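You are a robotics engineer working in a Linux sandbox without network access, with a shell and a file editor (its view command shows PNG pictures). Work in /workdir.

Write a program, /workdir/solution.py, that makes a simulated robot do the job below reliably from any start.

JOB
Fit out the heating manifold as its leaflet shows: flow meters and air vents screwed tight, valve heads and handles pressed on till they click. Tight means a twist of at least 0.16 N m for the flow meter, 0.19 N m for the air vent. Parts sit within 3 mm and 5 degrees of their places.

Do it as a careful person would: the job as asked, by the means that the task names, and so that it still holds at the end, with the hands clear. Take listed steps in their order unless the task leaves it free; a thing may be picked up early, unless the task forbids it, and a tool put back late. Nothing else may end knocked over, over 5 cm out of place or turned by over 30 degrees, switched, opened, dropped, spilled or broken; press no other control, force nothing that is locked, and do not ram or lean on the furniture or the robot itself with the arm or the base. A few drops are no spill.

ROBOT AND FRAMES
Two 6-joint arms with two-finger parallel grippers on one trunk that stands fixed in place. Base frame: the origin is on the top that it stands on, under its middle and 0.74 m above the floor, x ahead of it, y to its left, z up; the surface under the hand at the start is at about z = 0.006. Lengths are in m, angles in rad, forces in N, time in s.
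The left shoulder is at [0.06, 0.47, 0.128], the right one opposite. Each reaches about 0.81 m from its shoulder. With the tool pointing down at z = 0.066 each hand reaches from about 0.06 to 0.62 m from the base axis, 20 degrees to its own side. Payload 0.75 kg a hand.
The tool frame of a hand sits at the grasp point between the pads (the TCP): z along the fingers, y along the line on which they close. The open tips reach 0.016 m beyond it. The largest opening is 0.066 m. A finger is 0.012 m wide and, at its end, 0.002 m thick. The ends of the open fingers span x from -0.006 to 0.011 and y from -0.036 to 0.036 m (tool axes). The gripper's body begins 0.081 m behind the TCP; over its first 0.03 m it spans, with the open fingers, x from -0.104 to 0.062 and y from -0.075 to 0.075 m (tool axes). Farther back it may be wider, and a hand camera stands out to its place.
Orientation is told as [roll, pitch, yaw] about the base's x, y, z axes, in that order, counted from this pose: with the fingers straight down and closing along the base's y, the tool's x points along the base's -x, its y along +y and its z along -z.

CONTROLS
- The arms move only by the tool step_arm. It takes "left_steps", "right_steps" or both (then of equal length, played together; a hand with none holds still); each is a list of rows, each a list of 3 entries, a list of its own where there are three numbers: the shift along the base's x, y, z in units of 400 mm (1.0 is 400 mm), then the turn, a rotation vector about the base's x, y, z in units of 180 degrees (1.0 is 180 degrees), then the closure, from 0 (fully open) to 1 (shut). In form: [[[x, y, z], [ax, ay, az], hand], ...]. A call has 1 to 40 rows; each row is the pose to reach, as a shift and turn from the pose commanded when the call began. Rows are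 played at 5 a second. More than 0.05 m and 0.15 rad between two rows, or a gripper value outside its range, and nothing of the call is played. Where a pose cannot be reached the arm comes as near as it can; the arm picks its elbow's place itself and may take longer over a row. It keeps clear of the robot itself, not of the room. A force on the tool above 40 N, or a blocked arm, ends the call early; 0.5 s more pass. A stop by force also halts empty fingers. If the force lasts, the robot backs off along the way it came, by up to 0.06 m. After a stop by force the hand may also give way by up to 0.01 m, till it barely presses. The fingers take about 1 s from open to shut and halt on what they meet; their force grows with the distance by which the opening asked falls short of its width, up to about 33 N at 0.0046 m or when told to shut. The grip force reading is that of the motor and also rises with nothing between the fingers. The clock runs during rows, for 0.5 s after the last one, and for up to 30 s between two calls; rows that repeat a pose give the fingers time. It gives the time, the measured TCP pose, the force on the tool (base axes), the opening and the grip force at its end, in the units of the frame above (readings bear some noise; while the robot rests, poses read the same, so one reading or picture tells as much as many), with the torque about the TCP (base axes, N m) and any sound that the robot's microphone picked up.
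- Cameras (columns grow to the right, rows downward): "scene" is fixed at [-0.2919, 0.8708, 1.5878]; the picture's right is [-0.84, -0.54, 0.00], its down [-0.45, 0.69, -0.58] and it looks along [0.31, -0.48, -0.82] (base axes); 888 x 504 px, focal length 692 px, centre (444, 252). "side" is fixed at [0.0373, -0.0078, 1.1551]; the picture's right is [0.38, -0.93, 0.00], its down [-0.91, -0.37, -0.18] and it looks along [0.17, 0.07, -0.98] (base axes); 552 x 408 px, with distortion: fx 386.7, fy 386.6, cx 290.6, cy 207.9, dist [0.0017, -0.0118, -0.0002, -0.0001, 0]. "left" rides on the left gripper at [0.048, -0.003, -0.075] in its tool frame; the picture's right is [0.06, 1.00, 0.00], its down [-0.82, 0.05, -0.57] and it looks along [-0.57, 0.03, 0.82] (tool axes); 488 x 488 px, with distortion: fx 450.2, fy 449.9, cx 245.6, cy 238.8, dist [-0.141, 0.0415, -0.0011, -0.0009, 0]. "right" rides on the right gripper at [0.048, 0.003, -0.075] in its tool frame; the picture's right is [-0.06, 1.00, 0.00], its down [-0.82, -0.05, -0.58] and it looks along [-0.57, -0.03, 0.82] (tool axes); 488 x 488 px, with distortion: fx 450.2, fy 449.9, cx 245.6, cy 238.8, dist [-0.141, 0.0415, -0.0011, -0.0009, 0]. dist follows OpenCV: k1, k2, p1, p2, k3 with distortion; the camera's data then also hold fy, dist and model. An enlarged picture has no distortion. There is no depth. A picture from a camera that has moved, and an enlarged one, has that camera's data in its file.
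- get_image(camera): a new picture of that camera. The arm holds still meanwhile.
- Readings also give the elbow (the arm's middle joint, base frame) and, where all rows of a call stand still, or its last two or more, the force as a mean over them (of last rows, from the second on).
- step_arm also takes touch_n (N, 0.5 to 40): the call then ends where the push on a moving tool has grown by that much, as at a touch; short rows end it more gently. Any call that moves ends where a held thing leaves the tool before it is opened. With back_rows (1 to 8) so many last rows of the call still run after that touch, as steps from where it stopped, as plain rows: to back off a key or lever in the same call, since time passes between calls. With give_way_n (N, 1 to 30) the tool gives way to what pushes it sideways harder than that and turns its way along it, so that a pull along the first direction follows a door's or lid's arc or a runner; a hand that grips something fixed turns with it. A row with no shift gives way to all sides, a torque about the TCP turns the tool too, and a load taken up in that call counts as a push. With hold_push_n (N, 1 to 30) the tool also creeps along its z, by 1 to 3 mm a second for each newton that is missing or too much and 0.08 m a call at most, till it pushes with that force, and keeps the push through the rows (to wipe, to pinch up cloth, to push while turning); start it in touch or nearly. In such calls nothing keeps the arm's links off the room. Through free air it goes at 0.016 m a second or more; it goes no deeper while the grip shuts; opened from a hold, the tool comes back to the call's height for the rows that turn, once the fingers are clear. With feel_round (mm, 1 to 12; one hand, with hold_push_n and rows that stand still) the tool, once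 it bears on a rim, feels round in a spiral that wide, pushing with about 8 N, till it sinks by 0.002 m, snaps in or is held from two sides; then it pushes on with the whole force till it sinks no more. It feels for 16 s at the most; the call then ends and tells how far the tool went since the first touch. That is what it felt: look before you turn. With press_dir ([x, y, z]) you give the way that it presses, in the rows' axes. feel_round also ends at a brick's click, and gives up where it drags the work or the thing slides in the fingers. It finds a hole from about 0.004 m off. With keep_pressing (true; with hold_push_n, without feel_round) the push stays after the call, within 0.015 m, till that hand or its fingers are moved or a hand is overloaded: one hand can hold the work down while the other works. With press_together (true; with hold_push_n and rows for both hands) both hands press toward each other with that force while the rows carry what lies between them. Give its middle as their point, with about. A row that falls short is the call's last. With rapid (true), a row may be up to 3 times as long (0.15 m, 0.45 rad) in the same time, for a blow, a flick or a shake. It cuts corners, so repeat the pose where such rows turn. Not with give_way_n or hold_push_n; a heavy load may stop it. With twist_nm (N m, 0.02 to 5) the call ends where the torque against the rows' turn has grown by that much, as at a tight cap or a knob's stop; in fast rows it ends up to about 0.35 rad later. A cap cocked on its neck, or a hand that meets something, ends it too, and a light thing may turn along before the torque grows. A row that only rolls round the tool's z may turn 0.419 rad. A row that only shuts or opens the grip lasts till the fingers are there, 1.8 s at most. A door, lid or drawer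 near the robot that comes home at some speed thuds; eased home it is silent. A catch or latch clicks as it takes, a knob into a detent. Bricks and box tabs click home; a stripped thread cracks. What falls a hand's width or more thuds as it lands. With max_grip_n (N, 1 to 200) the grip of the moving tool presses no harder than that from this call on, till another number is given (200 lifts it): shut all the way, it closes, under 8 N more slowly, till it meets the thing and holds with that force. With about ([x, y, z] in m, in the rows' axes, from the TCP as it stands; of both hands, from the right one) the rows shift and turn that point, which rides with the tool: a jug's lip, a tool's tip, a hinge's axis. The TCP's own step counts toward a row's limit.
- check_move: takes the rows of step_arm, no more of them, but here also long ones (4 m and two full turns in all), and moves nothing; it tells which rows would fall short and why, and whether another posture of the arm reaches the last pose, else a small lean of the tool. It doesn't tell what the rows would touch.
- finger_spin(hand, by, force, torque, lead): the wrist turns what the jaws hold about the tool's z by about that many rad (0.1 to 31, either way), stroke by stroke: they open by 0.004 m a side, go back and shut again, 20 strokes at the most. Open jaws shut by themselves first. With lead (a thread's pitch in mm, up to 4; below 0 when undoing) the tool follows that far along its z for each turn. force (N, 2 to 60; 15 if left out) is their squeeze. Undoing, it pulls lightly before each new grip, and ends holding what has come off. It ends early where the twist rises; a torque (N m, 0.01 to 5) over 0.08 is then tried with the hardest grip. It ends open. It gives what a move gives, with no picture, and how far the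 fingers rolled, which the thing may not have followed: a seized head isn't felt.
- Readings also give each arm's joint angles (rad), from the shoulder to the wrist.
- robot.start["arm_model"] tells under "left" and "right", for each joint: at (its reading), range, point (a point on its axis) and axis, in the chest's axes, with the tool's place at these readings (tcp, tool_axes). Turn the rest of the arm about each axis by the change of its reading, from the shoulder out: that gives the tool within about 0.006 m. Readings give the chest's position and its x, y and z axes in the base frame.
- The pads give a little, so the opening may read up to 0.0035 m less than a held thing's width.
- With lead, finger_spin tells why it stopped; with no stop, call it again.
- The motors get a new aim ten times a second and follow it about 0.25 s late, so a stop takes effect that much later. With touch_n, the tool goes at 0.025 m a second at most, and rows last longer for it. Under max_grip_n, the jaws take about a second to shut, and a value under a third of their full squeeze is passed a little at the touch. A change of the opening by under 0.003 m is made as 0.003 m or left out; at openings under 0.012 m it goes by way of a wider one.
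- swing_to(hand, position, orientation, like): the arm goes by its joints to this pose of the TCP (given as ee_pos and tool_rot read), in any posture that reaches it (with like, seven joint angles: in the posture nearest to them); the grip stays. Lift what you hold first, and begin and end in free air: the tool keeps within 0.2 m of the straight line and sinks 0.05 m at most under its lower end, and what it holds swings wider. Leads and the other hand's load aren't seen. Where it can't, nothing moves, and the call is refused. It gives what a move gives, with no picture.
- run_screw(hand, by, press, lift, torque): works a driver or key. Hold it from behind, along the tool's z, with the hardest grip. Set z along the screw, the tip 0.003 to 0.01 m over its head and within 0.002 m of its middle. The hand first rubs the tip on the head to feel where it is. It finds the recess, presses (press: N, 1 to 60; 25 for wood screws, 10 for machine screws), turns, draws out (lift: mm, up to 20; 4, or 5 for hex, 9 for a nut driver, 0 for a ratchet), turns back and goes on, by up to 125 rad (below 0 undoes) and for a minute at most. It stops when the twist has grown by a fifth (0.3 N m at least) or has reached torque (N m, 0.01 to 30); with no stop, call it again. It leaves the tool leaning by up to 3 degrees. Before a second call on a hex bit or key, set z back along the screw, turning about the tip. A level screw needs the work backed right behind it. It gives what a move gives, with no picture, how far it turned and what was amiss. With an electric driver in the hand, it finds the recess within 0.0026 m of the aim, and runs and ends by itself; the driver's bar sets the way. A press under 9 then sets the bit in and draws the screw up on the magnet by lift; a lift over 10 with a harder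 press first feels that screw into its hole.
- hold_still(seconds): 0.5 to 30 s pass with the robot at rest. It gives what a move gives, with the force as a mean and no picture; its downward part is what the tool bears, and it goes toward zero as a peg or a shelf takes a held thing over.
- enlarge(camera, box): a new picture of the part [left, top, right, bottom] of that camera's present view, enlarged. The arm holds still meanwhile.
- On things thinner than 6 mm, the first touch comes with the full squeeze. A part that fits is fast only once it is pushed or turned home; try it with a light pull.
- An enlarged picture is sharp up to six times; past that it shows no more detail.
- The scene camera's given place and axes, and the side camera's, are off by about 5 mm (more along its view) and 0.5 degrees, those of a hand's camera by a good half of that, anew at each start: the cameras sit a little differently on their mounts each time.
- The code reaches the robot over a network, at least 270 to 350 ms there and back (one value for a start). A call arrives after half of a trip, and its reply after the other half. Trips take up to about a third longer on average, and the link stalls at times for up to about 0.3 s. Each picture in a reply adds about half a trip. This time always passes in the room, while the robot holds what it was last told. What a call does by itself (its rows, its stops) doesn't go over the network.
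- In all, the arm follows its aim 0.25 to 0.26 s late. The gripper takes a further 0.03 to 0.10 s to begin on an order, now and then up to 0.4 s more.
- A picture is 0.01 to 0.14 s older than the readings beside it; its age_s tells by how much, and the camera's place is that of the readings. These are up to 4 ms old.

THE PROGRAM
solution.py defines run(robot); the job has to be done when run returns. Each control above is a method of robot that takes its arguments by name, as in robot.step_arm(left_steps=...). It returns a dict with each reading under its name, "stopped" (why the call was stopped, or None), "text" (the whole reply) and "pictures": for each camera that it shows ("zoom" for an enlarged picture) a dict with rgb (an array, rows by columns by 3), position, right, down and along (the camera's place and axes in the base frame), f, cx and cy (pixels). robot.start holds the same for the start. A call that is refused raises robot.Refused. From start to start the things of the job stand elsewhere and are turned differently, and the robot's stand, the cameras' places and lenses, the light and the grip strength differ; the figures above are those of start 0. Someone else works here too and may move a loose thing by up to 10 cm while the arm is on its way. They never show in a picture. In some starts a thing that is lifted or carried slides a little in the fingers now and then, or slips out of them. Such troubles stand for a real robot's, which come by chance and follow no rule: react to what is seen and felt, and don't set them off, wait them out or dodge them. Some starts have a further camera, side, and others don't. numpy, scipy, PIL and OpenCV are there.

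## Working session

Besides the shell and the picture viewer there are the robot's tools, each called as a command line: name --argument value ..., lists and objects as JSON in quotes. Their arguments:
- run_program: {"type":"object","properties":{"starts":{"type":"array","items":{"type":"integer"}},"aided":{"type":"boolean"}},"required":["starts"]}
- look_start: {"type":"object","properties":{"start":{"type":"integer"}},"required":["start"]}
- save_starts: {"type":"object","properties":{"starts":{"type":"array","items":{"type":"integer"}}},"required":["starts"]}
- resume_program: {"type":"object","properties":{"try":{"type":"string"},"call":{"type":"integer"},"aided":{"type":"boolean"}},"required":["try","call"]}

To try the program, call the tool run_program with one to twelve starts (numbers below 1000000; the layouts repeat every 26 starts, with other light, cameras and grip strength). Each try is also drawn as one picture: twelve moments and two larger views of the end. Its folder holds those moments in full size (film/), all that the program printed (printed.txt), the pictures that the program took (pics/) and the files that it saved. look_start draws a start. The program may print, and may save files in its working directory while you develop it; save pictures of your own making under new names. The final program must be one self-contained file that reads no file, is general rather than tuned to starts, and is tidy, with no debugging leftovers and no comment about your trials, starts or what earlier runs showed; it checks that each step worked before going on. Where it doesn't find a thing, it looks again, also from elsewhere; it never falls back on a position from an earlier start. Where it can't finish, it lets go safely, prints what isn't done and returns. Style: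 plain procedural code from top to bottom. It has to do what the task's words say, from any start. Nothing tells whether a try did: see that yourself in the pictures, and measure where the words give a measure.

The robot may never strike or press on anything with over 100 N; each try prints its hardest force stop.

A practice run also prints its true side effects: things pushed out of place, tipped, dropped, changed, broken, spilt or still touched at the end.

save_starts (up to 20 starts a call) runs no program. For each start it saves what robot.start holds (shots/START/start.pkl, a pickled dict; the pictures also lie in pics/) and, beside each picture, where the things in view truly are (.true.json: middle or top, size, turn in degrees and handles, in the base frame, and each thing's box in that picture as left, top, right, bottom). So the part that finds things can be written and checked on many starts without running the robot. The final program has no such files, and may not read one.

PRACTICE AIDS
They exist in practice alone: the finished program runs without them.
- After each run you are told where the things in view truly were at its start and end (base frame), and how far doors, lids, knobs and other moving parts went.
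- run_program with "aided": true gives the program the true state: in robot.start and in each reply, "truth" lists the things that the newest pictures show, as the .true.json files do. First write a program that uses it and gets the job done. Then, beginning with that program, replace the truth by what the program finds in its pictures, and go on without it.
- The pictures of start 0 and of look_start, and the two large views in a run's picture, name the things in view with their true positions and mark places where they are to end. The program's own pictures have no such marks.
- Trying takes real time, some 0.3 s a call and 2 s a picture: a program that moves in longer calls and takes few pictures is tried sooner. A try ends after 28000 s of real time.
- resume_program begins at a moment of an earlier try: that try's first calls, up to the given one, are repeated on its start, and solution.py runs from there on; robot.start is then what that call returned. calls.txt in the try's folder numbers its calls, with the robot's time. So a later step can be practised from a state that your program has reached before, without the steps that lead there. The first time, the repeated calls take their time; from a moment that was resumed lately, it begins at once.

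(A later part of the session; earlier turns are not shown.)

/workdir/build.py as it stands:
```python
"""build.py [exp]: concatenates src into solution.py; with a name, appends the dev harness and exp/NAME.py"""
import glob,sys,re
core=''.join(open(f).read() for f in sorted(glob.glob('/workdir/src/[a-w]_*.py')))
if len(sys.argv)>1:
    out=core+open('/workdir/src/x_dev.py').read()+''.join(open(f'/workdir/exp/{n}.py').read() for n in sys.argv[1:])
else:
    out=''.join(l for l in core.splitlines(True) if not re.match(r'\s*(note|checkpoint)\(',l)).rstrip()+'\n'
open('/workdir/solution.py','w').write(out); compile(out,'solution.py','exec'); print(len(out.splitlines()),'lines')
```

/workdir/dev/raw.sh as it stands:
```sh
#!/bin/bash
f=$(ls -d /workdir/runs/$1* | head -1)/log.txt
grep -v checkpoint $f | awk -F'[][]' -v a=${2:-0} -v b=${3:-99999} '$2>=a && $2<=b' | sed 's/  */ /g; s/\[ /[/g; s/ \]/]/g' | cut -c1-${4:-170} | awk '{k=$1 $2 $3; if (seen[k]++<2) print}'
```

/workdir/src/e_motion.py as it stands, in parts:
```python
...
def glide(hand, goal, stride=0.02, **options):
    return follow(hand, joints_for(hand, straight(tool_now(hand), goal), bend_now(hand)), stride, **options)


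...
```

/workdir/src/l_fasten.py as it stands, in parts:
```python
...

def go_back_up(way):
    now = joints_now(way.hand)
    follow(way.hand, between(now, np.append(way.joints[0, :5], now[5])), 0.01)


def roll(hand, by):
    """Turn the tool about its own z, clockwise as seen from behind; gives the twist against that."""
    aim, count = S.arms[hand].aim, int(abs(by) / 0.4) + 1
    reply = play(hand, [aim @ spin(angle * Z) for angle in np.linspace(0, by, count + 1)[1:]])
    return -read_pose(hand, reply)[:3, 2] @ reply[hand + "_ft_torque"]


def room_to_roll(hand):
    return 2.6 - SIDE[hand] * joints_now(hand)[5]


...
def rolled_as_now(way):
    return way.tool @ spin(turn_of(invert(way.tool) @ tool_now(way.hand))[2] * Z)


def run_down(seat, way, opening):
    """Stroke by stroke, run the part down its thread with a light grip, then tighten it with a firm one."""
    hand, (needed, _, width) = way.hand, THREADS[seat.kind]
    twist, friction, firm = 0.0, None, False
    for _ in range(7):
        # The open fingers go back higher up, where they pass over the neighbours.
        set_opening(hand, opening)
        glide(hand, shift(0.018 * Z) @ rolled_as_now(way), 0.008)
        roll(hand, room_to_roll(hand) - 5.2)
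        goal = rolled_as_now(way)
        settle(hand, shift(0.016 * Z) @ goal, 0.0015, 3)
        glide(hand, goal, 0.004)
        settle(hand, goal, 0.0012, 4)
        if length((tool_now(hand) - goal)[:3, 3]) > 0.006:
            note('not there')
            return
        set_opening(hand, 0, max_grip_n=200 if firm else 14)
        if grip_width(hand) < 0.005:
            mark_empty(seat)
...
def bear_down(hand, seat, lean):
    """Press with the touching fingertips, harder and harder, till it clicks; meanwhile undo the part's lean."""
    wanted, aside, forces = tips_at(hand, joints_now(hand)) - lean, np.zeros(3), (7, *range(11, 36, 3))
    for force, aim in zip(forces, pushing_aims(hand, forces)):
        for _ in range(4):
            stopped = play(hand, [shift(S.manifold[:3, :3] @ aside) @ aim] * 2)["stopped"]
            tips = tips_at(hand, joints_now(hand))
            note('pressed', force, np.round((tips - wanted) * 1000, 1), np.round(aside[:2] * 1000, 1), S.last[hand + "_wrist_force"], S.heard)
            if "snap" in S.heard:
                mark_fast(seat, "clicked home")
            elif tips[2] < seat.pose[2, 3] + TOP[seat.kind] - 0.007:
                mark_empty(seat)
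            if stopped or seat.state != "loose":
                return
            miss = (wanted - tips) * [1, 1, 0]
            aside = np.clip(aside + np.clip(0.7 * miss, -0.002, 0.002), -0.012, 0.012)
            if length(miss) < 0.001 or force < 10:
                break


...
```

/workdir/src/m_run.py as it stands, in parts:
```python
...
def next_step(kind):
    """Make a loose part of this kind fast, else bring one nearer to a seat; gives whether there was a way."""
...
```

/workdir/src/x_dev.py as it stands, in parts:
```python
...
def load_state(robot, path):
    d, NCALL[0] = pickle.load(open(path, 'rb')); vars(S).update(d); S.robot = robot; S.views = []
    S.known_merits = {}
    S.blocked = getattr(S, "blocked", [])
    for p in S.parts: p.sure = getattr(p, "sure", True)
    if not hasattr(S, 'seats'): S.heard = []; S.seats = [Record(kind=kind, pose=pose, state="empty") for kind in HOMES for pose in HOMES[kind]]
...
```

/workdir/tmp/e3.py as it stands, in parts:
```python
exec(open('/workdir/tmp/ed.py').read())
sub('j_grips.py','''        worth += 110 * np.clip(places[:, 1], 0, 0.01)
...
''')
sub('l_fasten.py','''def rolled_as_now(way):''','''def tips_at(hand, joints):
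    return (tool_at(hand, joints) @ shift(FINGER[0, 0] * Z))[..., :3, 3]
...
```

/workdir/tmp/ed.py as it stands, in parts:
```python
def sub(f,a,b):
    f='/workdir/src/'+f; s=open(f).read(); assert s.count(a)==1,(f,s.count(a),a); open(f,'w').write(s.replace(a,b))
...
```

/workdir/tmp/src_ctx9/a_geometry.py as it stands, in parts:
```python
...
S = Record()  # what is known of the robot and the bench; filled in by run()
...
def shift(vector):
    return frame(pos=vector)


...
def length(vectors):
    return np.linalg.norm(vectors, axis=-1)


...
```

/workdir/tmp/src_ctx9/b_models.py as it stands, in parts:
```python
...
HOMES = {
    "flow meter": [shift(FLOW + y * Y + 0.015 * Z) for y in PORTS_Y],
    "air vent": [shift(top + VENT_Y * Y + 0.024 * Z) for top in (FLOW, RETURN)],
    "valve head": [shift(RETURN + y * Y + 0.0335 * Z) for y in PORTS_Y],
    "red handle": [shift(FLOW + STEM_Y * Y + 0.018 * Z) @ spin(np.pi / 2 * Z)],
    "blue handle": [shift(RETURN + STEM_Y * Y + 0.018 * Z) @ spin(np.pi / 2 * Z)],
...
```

```bash
cd /workdir && dev/raw.sh 048_start57 955 995 200 | grep -v '> ' | grep -v truth; for r in runs/048*; do grep -h 'pressed' $r/log.txt | python3 -c "
import sys,re,math
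m=[];cur=0
for l in sys.stdin:
    a=re.findall(r'\[([^\[\]]*)\]',l)
    f=int(l.split()[2]); v=[float(x) for x in a[2].split()]
    if f==7 and cur is not None: m.append(0)
    m[-1]=max(m[-1],max(map(abs,v)))
print(m)"; done
```

```text
[957] on seat 0.65 414 [-0.4 1.1 -0.3] [-4.6 -1.2 0.1]
[957] after press False
[957] SEAT valve head fast
[957] choose valve head [36. 395. 19.] [-0.93 0.37 -0.] left 0.04 [1.44 1. 0.002 0.002] pick 1.97 seat -9 total 2.82 35
[961] close 0.66 312 1.0 23.8 [0.3 -1.6 0.8] [0.7 1.7 -0.3]
[967] at grasp [-0.2 0.4 -0.3]
[972] in hand 0.57 502 d [0. -0.3 0.2] [-0. -0.2 -0.2] at [33.7 393.7 78.1] [-52.9 21.9]
[973] lay by [-0. 240. 20.] [0.5 0.87 0.] 6.05
[975] in hand 0.57 502 d [0.3 0. -0.3] [-0. -0.5 -0.] at [1.3 242.1 69.1] [28.5 49.7]
[981] laid [3.6 -2.7 0.7]
[983] choose valve head [4. 237. 20.] [0.5 0.87 0.] left 0.04 [0.524 1. 0.003 0.002] pick 1.93 seat 1.99 total 3.92 32
[987] close 0.66 294 -1.18 17.6 [-2.5 -0.5 0.8] [-1. 0.6 0.2]
[992] at grasp [0.4 1. -1.3]
[1.4, 1.2, 1.6, 1.3, 0.8, 1.5]
[]
[3.4, 3.6, 2.9, 3.6, 0.7, 0.5]
[2.1, 4.2, 2.1, 5.4, 0.5, 0.9]
[0.6, 2.3, 1.3, 5.3, 0.8, 5.0]
[2.0, 4.7, 3.3, 1.3, 0.3, 4.7]
[2.2, 5.0, 3.5, 0.6, 1.3, 1.2]
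[4.4, 4.8, 4.8, 5.1, 1.1, 1.8]
[1.1, 2.6, 1.0, 5.9, 0.8, 2.2]
[4.8, 3.8, 3.5, 5.4, 0.2, 0.5]
[2.9, 8.3, 1.9, 4.2, 0.3, 2.3]
[0.7, 1.3, 4.3, 0.5, 0.9, 0.8]
```

```bash
cd /workdir && grep -E '^\[(93[5-9]|94[0-9]|95[0-7])\]' runs/048_start57/log.txt | grep -E 'pressed|on seat|top' | sed 's/  */ /g' | cut -c1-150; echo; grep -E '^\[(10[4-6][0-9])\]' runs/048_start4002/log.txt | grep -E 'pressed|on seat|top' | sed 's/  */ /g' | cut -c1-150;  echo; grep -E '^\[(10[3-5][0-9])\]' runs/048_start4007/log.txt | grep -E 'pressed|on seat|top' | sed 's/  */ /g' | cut -c1-150
```

```text
[936] on seat 0.69 410 [-1. -1.4 2.7] [ 2.9 -0.5 0. ]
[941] > step_arm {'left_steps': 9, 'touch_n': 3} p=[-45.3 74.7 154.4] F=[-2.2, 4.8, -2.4] T=[-0.03, -0.02, -0.06] w=0.0087 ff=0.1 STOPPED stopped in r
[942] top [-2.1 4.1 3.5]
[943] pressed 7 [-0. -2.9 -0.3] [0. 0.] [-1.7, 3.7, 4.4] []
[944] pressed 11 [-0. -2.9 -0.4] [0. 2.] [1.3, -2.0, 11.4] []
[945] pressed 11 [-0.3 -2.2 -0.3] [0.1 4. ] [2.6, -4.5, 12.7] []
[946] pressed 11 [-0.9 -1.4 -0.4] [0.3 5.5] [2.9, -5.8, 12.9] []
[947] pressed 11 [-1.1 -0.9 -0.5] [0.9 6.5] [2.7, -7.6, 13.2] []
[948] pressed 14 [-1. -0.8 -0.7] [1.7 7.2] [0.2, -3.4, 16.0] []
[949] pressed 14 [-1.1 -0.5 -0.8] [2.4 7.7] [1.9, -6.1, 14.9] []
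[950] pressed 14 [-1. -0.4 -0.8] [3.2 8. ] [2.0, -5.0, 14.8] []
[951] pressed 14 [-0.5 0. -1. ] [3.9 8.3] [0.8, -4.7, 14.1] []
[952] pressed 17 [ 0.7 2.4 -3.3] [4.2 8.3] [1.1, -1.6, 15.0] ['snap']
[957] on seat 0.65 414 [-0.4 1.1 -0.3] [-4.6 -1.2 0.1]

[1043] > step_arm {'right_steps': 9, 'touch_n': 3} p=[-44. -72.2 155.6] F=[-1.4, -2.5, -1.3] T=[0.05, -0.08, -0.05] w=0.0076 ff=0.0 STOPPED stopped in
[1044] top [-0.7 0.7 4.4]
[1045] pressed 7 [ 0.2 2.1 -0.3] [0. 0.] [-0.1, -1.1, 4.6] []
[1046] pressed 11 [-0. 1.8 -0.4] [-0.1 -1.5] [0.3, -0.5, 9.7] []
[1047] pressed 11 [-0. 1.7 -0.4] [-0.1 -2.7] [1.6, 3.2, 11.9] []
[1048] pressed 11 [ 0.1 1.5 -0.4] [-0.1 -3.9] [2.4, 5.3, 11.5] []
[1049] pressed 11 [-0.1 0.6 -0.6] [-0.1 -5. ] [2.7, 5.9, 11.3] []
[1050] pressed 14 [-0.8 -0. -1. ] [-0.1 -5.4] [1.5, 5.7, 13.9] []
[1051] pressed 17 [-1. -0.5 -1.1] [ 0.4 -5.4] [0.9, 2.9, 16.0] []
[1052] pressed 17 [-0.9 -0.7 -1. ] [ 1.1 -5.1] [-0.8, 0.8, 15.1] []
[1053] pressed 17 [-0.9 -0.6 -1. ] [ 1.7 -4.6] [-0.5, 0.9, 14.9] []
[1054] pressed 17 [-0.8 -0.7 -1.1] [ 2.4 -4.2] [-2.4, -2.3, 14.1] []
[1055] pressed 20 [-0.5 -0.2 -1.5] [ 3. -3.7] [-2.6, -2.5, 17.3] []
[1056] pressed 23 [-0.3 -0.5 -4.9] [ 3.3 -3.5] [-1.6, -1.2, 15.9] ['snap']
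[1061] on seat 0.7 415 [-0.6 -0.7 -2. ] [ 2.1 -1.2 0. ]

[1037] > step_arm {'left_steps': 9, 'touch_n': 3} p=[-45.3 -74. 163. ] F=[-2.8, 6.4, -2.7] T=[0.01, -0.06, 0.0] w=0.0078 ff=0.1 STOPPED stopped in row
[1040] > step_arm {'left_steps': 8, 'touch_n': 3} p=[-45.1 -75.1 155.7] F=[-1.4, 2.7, 0.5] T=[-0.06, -0.04, 0.02] w=0.0078 ff=0.3 STOPPED stopped in r
[1041] top [-2. 0.7 4.8]
[1042] pressed 7 [ 0.2 -0.7 -0.1] [0. 0.] [0.4, -1.6, 6.2] []
[1043] pressed 11 [ 0.3 -1.1 -0.2] [-0.1 0.5] [0.8, -2.9, 10.5] []
[1044] pressed 11 [-0. -1.4 -0.6] [-0.3 1.3] [3.2, -5.2, 13.7] []
[1045] pressed 11 [-0.3 -0.9 -0.7] [-0.3 2.2] [3.3, -6.2, 12.3] []
[1046] pressed 14 [-0.1 -0.3 -0.6] [-0. 2.9] [2.6, -3.5, 13.7] []
[1047] pressed 17 [-0.5 0.2 -0.8] [0.1 3. ] [2.4, -1.5, 15.1] []
[1048] pressed 20 [-1.6 -0.4 -1.6] [0.4 2.9] [-1.8, 2.9, 16.3] []
[1049] pressed 20 [-1.7 -0.4 -1.6] [1.5 3.2] [-0.9, 1.1, 17.6] []
[1050] pressed 20 [-1.7 -0.4 -1.6] [2.7 3.5] [-1.2, 1.7, 17.0] []
[1051] pressed 20 [-1.6 -0.4 -1.7] [4. 3.7] [-2.2, 1.0, 17.5] []
[1052] pressed 23 [-0.5 0.1 -5.1] [5.1 4. ] [-0.2, 0.3, 17.2] ['snap']
[1057] on seat 0.68 415 [-0.5 0.4 -1.5] [-1.1 -0.8 0. ]
```

```bash
cd /workdir && cp -r src tmp/src_ctx10 && python3 - <<'EOF'
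exec(open('/workdir/tmp/ed.py').read())
sub('l_fasten.py', """        glide(hand, shift(0.018 * Z) @ rolled_as_now(way), 0.008)
        roll(hand, room_to_roll(hand) - 5.2)
        goal = rolled_as_now(way)
""", """        go_back_up(way)
        roll(hand, room_to_roll(hand) - 5.2)
        goal = rolled_as_now(way)
        glide(hand, shift(0.016 * Z) @ goal, 0.008)
""")
sub('l_fasten.py', "-0.012, 0.012)\n            if length(miss)", "-0.006, 0.006)\n            if length(miss)")
EOF
grep -n "def between" -A6 src/f_plan.py
cat > exp/snag.py <<'EOF'
def run(robot):
    load_state(robot, '/workdir/runs/048_start4010/states/0219.pkl')
    for seat,pose in zip(S.seats,sum(HOMES.values(),[])): seat.pose=pose
    next_step('flow meter')
EOF
python3 build.py snag
```

```text
87:def between(a, b, step=0.03):
88-    return np.linspace(a, b, 2 + int(np.abs(b - a).max() / step))
89-
90-
91-def raised(hand, joints, height, inward):
92-    """The same wrist angles, with the wrist higher and nearer to its shoulder."""
93-    pose = linkage(hand, joints)[0]
2196 lines
```

resume_program --try "048_start4010" --call 219

```text
start 4010: the program ran to its end; ended at 614 s after 92 calls; force stops 0; side effects: none; picture: runs/051_start4010/film.png
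truly, at the start (base frame, m): flow meter middle [0.149, -0.072, 0.013], turned -104.0 degrees; flow meter middle [0.39, -0.258, 0.013], turned -39.0 degrees; flow meter middle [0.168, -0.184, 0.013], turned 7.0 degrees; flow meter middle [0.486, -0.194, 0.013], turned 91.0 degrees; air vent middle [0.483, -0.014, 0.016], turned -130.0 degrees; air vent middle [0.437, 0.012, 0.016], turned -9.0 degrees; valve head middle [0.236, 0.168, 0.02], turned 135.0 degrees; valve head middle [0.337, 0.522, 0.02], turned -97.0 degrees; valve head middle [0.142, 0.143, 0.02], turned 146.0 degrees; valve head middle [0.104, 0.288, 0.02], turned 2.0 degrees; valve handle middle [0.474, 0.164, 0.008], turned 16.0 degrees; valve handle middle [0.118, 0.027, 0.008], turned 112.0 degrees; manifold leaflet middle [0.614, 0.105, 0.133], turned -90.0 degrees; consumer unit cover middle [0.355, -0.43, 0.013], turned -90.0 degrees
truly, at the end (base frame, m): flow meter middle [0.149, -0.072, 0.013], turned -104.0 degrees; flow meter middle [0.39, -0.258, 0.013], turned -39.0 degrees; flow meter middle [0.168, -0.184, 0.013], turned 7.0 degrees; flow meter middle [0.39, 0.02, 0.123], turned 72.0 degrees; air vent middle [0.487, -0.014, 0.017], turned -143.0 degrees; air vent middle [0.187, -0.121, 0.016], turned -93.0 degrees; valve head middle [0.236, 0.168, 0.02], turned 135.0 degrees; valve head middle [0.337, 0.522, 0.02], turned -97.0 degrees; valve head middle [0.142, 0.143, 0.02], turned 146.0 degrees; valve head middle [0.104, 0.288, 0.02], turned 2.0 degrees; valve handle middle [0.326, 0.335, 0.008], turned 150.0 degrees; valve handle middle [0.118, 0.027, 0.008], turned 112.0 degrees; manifold leaflet middle [0.614, 0.105, 0.133], turned -90.0 degrees; cable grommet middle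 [0.21, -0.54, 0.023], turned -90.0 degrees; cable grommet middle [0.21, -0.6, 0.023], turned -90.0 degrees; consumer unit cover middle [0.355, -0.43, 0.013], turned -90.0 degrees
One flow meter is tight at 0.29 N m.
```

```bash
cd /workdir && dev/raw.sh 051_start4010 224 275 150 | grep -v twist
```

```text
[224] > get_image {'camera': 'left'} {'taken': ''} pic 1
[224] on seat 0.81 297 [0.2 -0. 6.5] [0.2 -0.1 0.]
[224] screw left 1.64 [0.95 0.84 0.56 -0.06 1.75 2.74]
[225] > step_arm {'left_steps': 1} p=[47. -69.7 177.8] F=[-3.4, 5.7, -2.2] T=[-0.06, 0.04, -0.05] w=0.034 ff=0.0 
[226] > step_arm {'left_steps': 2} p=[46. -71.3 178.] F=[0.5, -1.1, -0.1] T=[0.0, 0.04, 0.1] w=0.034 ff=0.1 
[227] > step_arm {'left_steps': 1} p=[46.3 -71.7 178.1] F=[3.8, -6.0, 1.7] T=[0.02, 0.04, 0.04] w=0.034 ff=0.0 
[228] > step_arm {'left_steps': 7} p=[48.1 -75.2 161.] F=[0.5, -0.1, 1.7] T=[-0.06, 0.01, -0.06] w=0.034 ff=0.0 
[229] > step_arm {'left_steps': 1} p=[44.6 -72.3 147.6] F=[-5.8, 8.0, -2.7] T=[-0.05, -0.02, -0.05] w=0.034 ff=0.0 
[230] > step_arm {'left_steps': 1} p=[44.7 -75.8 155.3] F=[2.5, -2.5, 1.7] T=[0.03, 0.03, -0.04] w=0.034 ff=0.0 
[231] > step_arm {'left_steps': 1} p=[43.5 -75.5 153.5] F=[4.0, -6.1, 2.0] T=[0.02, -0.03, 0.06] w=0.034 ff=0.1 
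[232] > step_arm {'left_steps': 8} p=[43.8 -75.3 132.] F=[5.5, -9.6, 1.6] T=[0.01, 0.04, 0.06] w=0.034 ff=0.1 
[233] > step_arm {'left_steps': 1} p=[43.8 -75.2 135.1] F=[4.8, -8.4, 0.6] T=[0.01, -0.04, 0.08] w=0.034 ff=0.0 
[234] > step_arm {'left_steps': 1} p=[43.7 -74.9 136.3] F=[3.8, -5.9, -0.3] T=[-0.03, -0.03, 0.08] w=0.034 ff=0.0 
[235] > step_arm {'left_steps': 1, 'max_grip_n': 14} p=[44.7 -73.3 136.7] F=[1.3, -0.2, 0.4] T=[0.02, -0.04, -0.01] w=0.025 ff=12.2 
[236] > step_arm {'left_steps': 1} p=[44.5 -73.4 137.] F=[-0.4, 0.8, 0.3] T=[0.04, -0.06, -0.03] w=0.025 ff=12.8 
[237] > step_arm {'left_steps': 3} p=[44.8 -72.8 140.3] F=[-6.9, 8.7, -3.1] T=[-0.03, -0.08, 0.06] w=0.025 ff=12.2 
[238] > step_arm {'left_steps': 7} p=[43.9 -74.1 140.6] F=[3.6, -7.0, 7.2] T=[0.07, 0.08, 0.1] w=0.025 ff=12.6 
[239] > step_arm {'left_steps': 5} p=[45.1 -75.5 136.7] F=[3.7, -5.7, -0.4] T=[-0.03, 0.01, 0.09] w=0.0249 ff=12.5 
[240] > step_arm {'left_steps': 1} p=[44. -73.9 136.7] F=[3.2, -3.0, 1.1] T=[-0.04, 0.04, 0.03] w=0.0339 ff=0.0 
[241] > step_arm {'left_steps': 8} p=[42.5 -72. 175.1] F=[7.0, -9.0, 2.9] T=[0.05, 0.03, 0.1] w=0.0339 ff=0.1 
[242] > step_arm {'left_steps': 14} p=[41.1 -73.1 176.] F=[6.3, -9.0, 2.9] T=[0.07, 0.02, -0.09] w=0.0339 ff=0.1 
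[243] > step_arm {'left_steps': 7} p=[44. -75.9 162.3] F=[-0.9, 1.5, 0.9] T=[-0.07, 0.04, 0.0] w=0.0339 ff=0.1 
[244] > step_arm {'left_steps': 1} p=[43.4 -72.4 149.5] F=[0.4, -0.3, 1.2] T=[0.01, 0.04, -0.06] w=0.0339 ff=0.0 
[245] > step_arm {'left_steps': 1} p=[46.3 -74.6 150.8] F=[4.0, -5.3, 1.9] T=[0.02, -0.01, -0.02] w=0.0339 ff=0.1 
[246] > step_arm {'left_steps': 1} p=[45.9 -73. 149.7] F=[3.8, -5.8, -0.4] T=[-0.06, 0.02, -0.09] w=0.0339 ff=0.1 
[247] > step_arm {'left_steps': 8} p=[45.1 -72.5 131.4] F=[8.1, -10.1, 2.6] T=[0.07, 0.02, -0.03] w=0.0339 ff=0.0 
[248] > step_arm {'left_steps': 1} p=[45.1 -73.5 135.2] F=[1.8, -3.7, -2.0] T=[0.02, 0.04, 0.1] w=0.0339 ff=0.0 
[249] > step_arm {'left_steps': 1} p=[45.1 -73.6 135.7] F=[2.5, -2.9, -1.8] T=[-0.01, 0.04, 0.06] w=0.0339 ff=0.1 
[250] > step_arm {'left_steps': 1} p=[44.4 -74.1 139.2] F=[-1.0, 2.0, -2.7] T=[-0.02, -0.02, 0.03] w=0.0339 ff=0.0 
[251] > step_arm {'left_steps': 1, 'max_grip_n': 14} p=[45.1 -74.8 139.6] F=[3.6, -4.5, 0.7] T=[0.03, -0.05, 0.06] w=0.0249 ff=11.9 
[252] > step_arm {'left_steps': 1} p=[45.1 -74.8 139.7] F=[-0.1, -0.7, -0.6] T=[-0.02, 0.0, 0.05] w=0.0249 ff=12.1 
[253] > step_arm {'left_steps': 7} p=[46.5 -76.6 139.9] F=[-3.5, 6.2, -2.0] T=[-0.2, -0.06, 0.07] w=0.0249 ff=12.5 
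[254] > step_arm {'left_steps': 7} p=[44.3 -75.5 138.8] F=[5.2, -6.8, 2.8] T=[-0.02, 0.09, 0.1] w=0.0249 ff=12.5 
[255] > step_arm {'left_steps': 1} p=[44. -74.9 140.1] F=[-0.6, 0.0, -1.0] T=[0.09, 0.04, 0.13] w=0.0339 ff=0.0 
[256] > step_arm {'left_steps': 8} p=[42.2 -75. 179.4] F=[6.9, -9.5, 2.4] T=[0.05, 0.03, 0.04] w=0.0339 ff=0.1 
[257] > step_arm {'left_steps': 13} p=[40.7 -75.9 181.9] F=[4.7, -6.9, 1.7] T=[0.05, 0.0, -0.04] w=0.0339 ff=0.0 
[258] > step_arm {'left_steps': 7} p=[42.6 -77.4 165.9] F=[0.2, -0.8, 3.1] T=[-0.03, 0.06, 0.0] w=0.0339 ff=0.0 
[259] > step_arm {'left_steps': 1} p=[42.4 -74.8 152.2] F=[1.1, -0.1, 1.3] T=[-0.03, 0.01, -0.08] w=0.0339 ff=0.0 
[260] > step_arm {'left_steps': 1} p=[45. -75.3 152.1] F=[1.2, -3.7, 1.2] T=[-0.03, 0.04, -0.04] w=0.0339 ff=0.1 
[261] > step_arm {'left_steps': 6} p=[44.5 -73.4 129.9] F=[-0.9, 1.2, -2.1] T=[-0.03, -0.03, -0.02] w=0.0339 ff=0.1 
[262] > step_arm {'left_steps': 1} p=[46.1 -74.4 132.8] F=[5.0, -7.5, 0.7] T=[0.01, 0.07, 0.07] w=0.0339 ff=0.1 
[263] > step_arm {'left_steps': 1} p=[45.1 -74.1 135.] F=[3.1, -3.8, -0.7] T=[-0.02, -0.05, -0.04] w=0.0339 ff=0.1 
[264] > step_arm {'left_steps': 1, 'max_grip_n': 14} p=[44.9 -73.6 135.7] F=[5.4, -9.0, 1.3] T=[0.09, 0.04, -0.09] w=0.0249 ff=13.0 
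[265] > step_arm {'left_steps': 7} p=[46.5 -76.9 136.8] F=[-0.3, 0.1, -6.4] T=[-0.22, -0.14, 0.07] w=0.0249 ff=12.4 
[266] > step_arm {'left_steps': 7} p=[44.5 -75.6 136.3] F=[2.4, -4.5, -0.9] T=[-0.06, -0.03, 0.08] w=0.025 ff=12.8 
[267] > step_arm {'left_steps': 1, 'max_grip_n': 200} p=[44.4 -75.4 136.3] F=[4.5, -7.1, 0.3] T=[0.25, -0.08, 0.12] w=0.0246 ff=32.0 
[268] > step_arm {'left_steps': 1} p=[45.1 -75.1 138.3] F=[6.4, -8.2, 1.4] T=[0.03, 0.02, 0.01] w=0.0335 ff=0.1 
[269] > step_arm {'left_steps': 7} p=[44. -73.3 178.9] F=[6.6, -9.7, 2.2] T=[0.04, -0.01, 0.02] w=0.0335 ff=0.0 
[270] > step_arm {'left_steps': 13} p=[43.3 -73.2 180.5] F=[4.0, -5.6, 0.9] T=[0.0, -0.06, -0.05] w=0.0335 ff=0.1 
[271] > step_arm {'left_steps': 7} p=[45.2 -75.7 165.3] F=[0.8, -1.2, 1.6] T=[-0.01, -0.04, -0.05] w=0.0335 ff=0.0 
[272] > step_arm {'left_steps': 1} p=[45.1 -73.2 151.6] F=[-0.9, -0.2, 1.6] T=[-0.02, 0.0, -0.06] w=0.0335 ff=0.1 
[273] > step_arm {'left_steps': 1} p=[44.7 -73.9 147.1] F=[2.3, -3.1, 0.0] T=[0.04, 0.02, -0.08] w=0.0335 ff=0.0 
[274] > step_arm {'left_steps': 1} p=[45.4 -75.1 154.] F=[6.0, -8.5, 1.7] T=[0.08, -0.03, -0.05] w=0.0335 ff=0.1 
[275] > step_arm {'left_steps': 8} p=[45.1 -74.7 137.7] F=[6.4, -9.4, 1.8] T=[0.09, -0.01, -0.01] w=0.0335 ff=0.1 
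```

```bash
cd /workdir && python3 build.py && python3 dev/lint.py; awk 'length>120' solution.py | head; grep -n "note(\|checkpoint(\|open(\|pickle" solution.py | head; head -40 solution.py; cp solution.py tmp/final_a.py
```

```text
2084 lines
unused top ['run'] twice []
default surface_of step never given
default finger_points count never given
unused in relax {None}
default between step never given
default route margin never given
default slide_tints span never given
default views_of most never given
attrs never read []
result never used gauge
result never used look_near
result never used look_over_seats
"""Fit out the heating manifold: flow meters, air vents, valve heads, handles.

The arms are first gauged on the manifold with their own cameras. Each part is then found by its tint and outline,
taken (and laid by for a second grip where the first does not suit its seat), set on its seat and screwed or pressed.

All places are reckoned in the manifold's frame (origin under the middle of its ports, x away from the robot,
y along the pipes toward the ball valves, z up).
"""
from itertools import product
from types import SimpleNamespace as Record

import cv2
import numpy as np
from scipy.optimize import least_squares
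from scipy.spatial.transform import Rotation

HANDS = ("left", "right")
X, Y, Z = np.eye(3)
S = Record()  # what is known of the robot and the bench; filled in by run()


# ---------------------------------------------------------------- frames

def turn(vector):
    return Rotation.from_rotvec(vector).as_matrix()


def turn_of(matrix):
    return Rotation.from_matrix(matrix[..., :3, :3]).as_rotvec()


def frame(rot=np.eye(3), pos=(0, 0, 0)):
    pose = np.zeros(np.shape(rot)[:-2] + (4, 4))
    pose[..., :3, :3], pose[..., :3, 3], pose[..., 3, 3] = rot, pos, 1
    return pose


def shift(vector):
    return frame(pos=vector)
```

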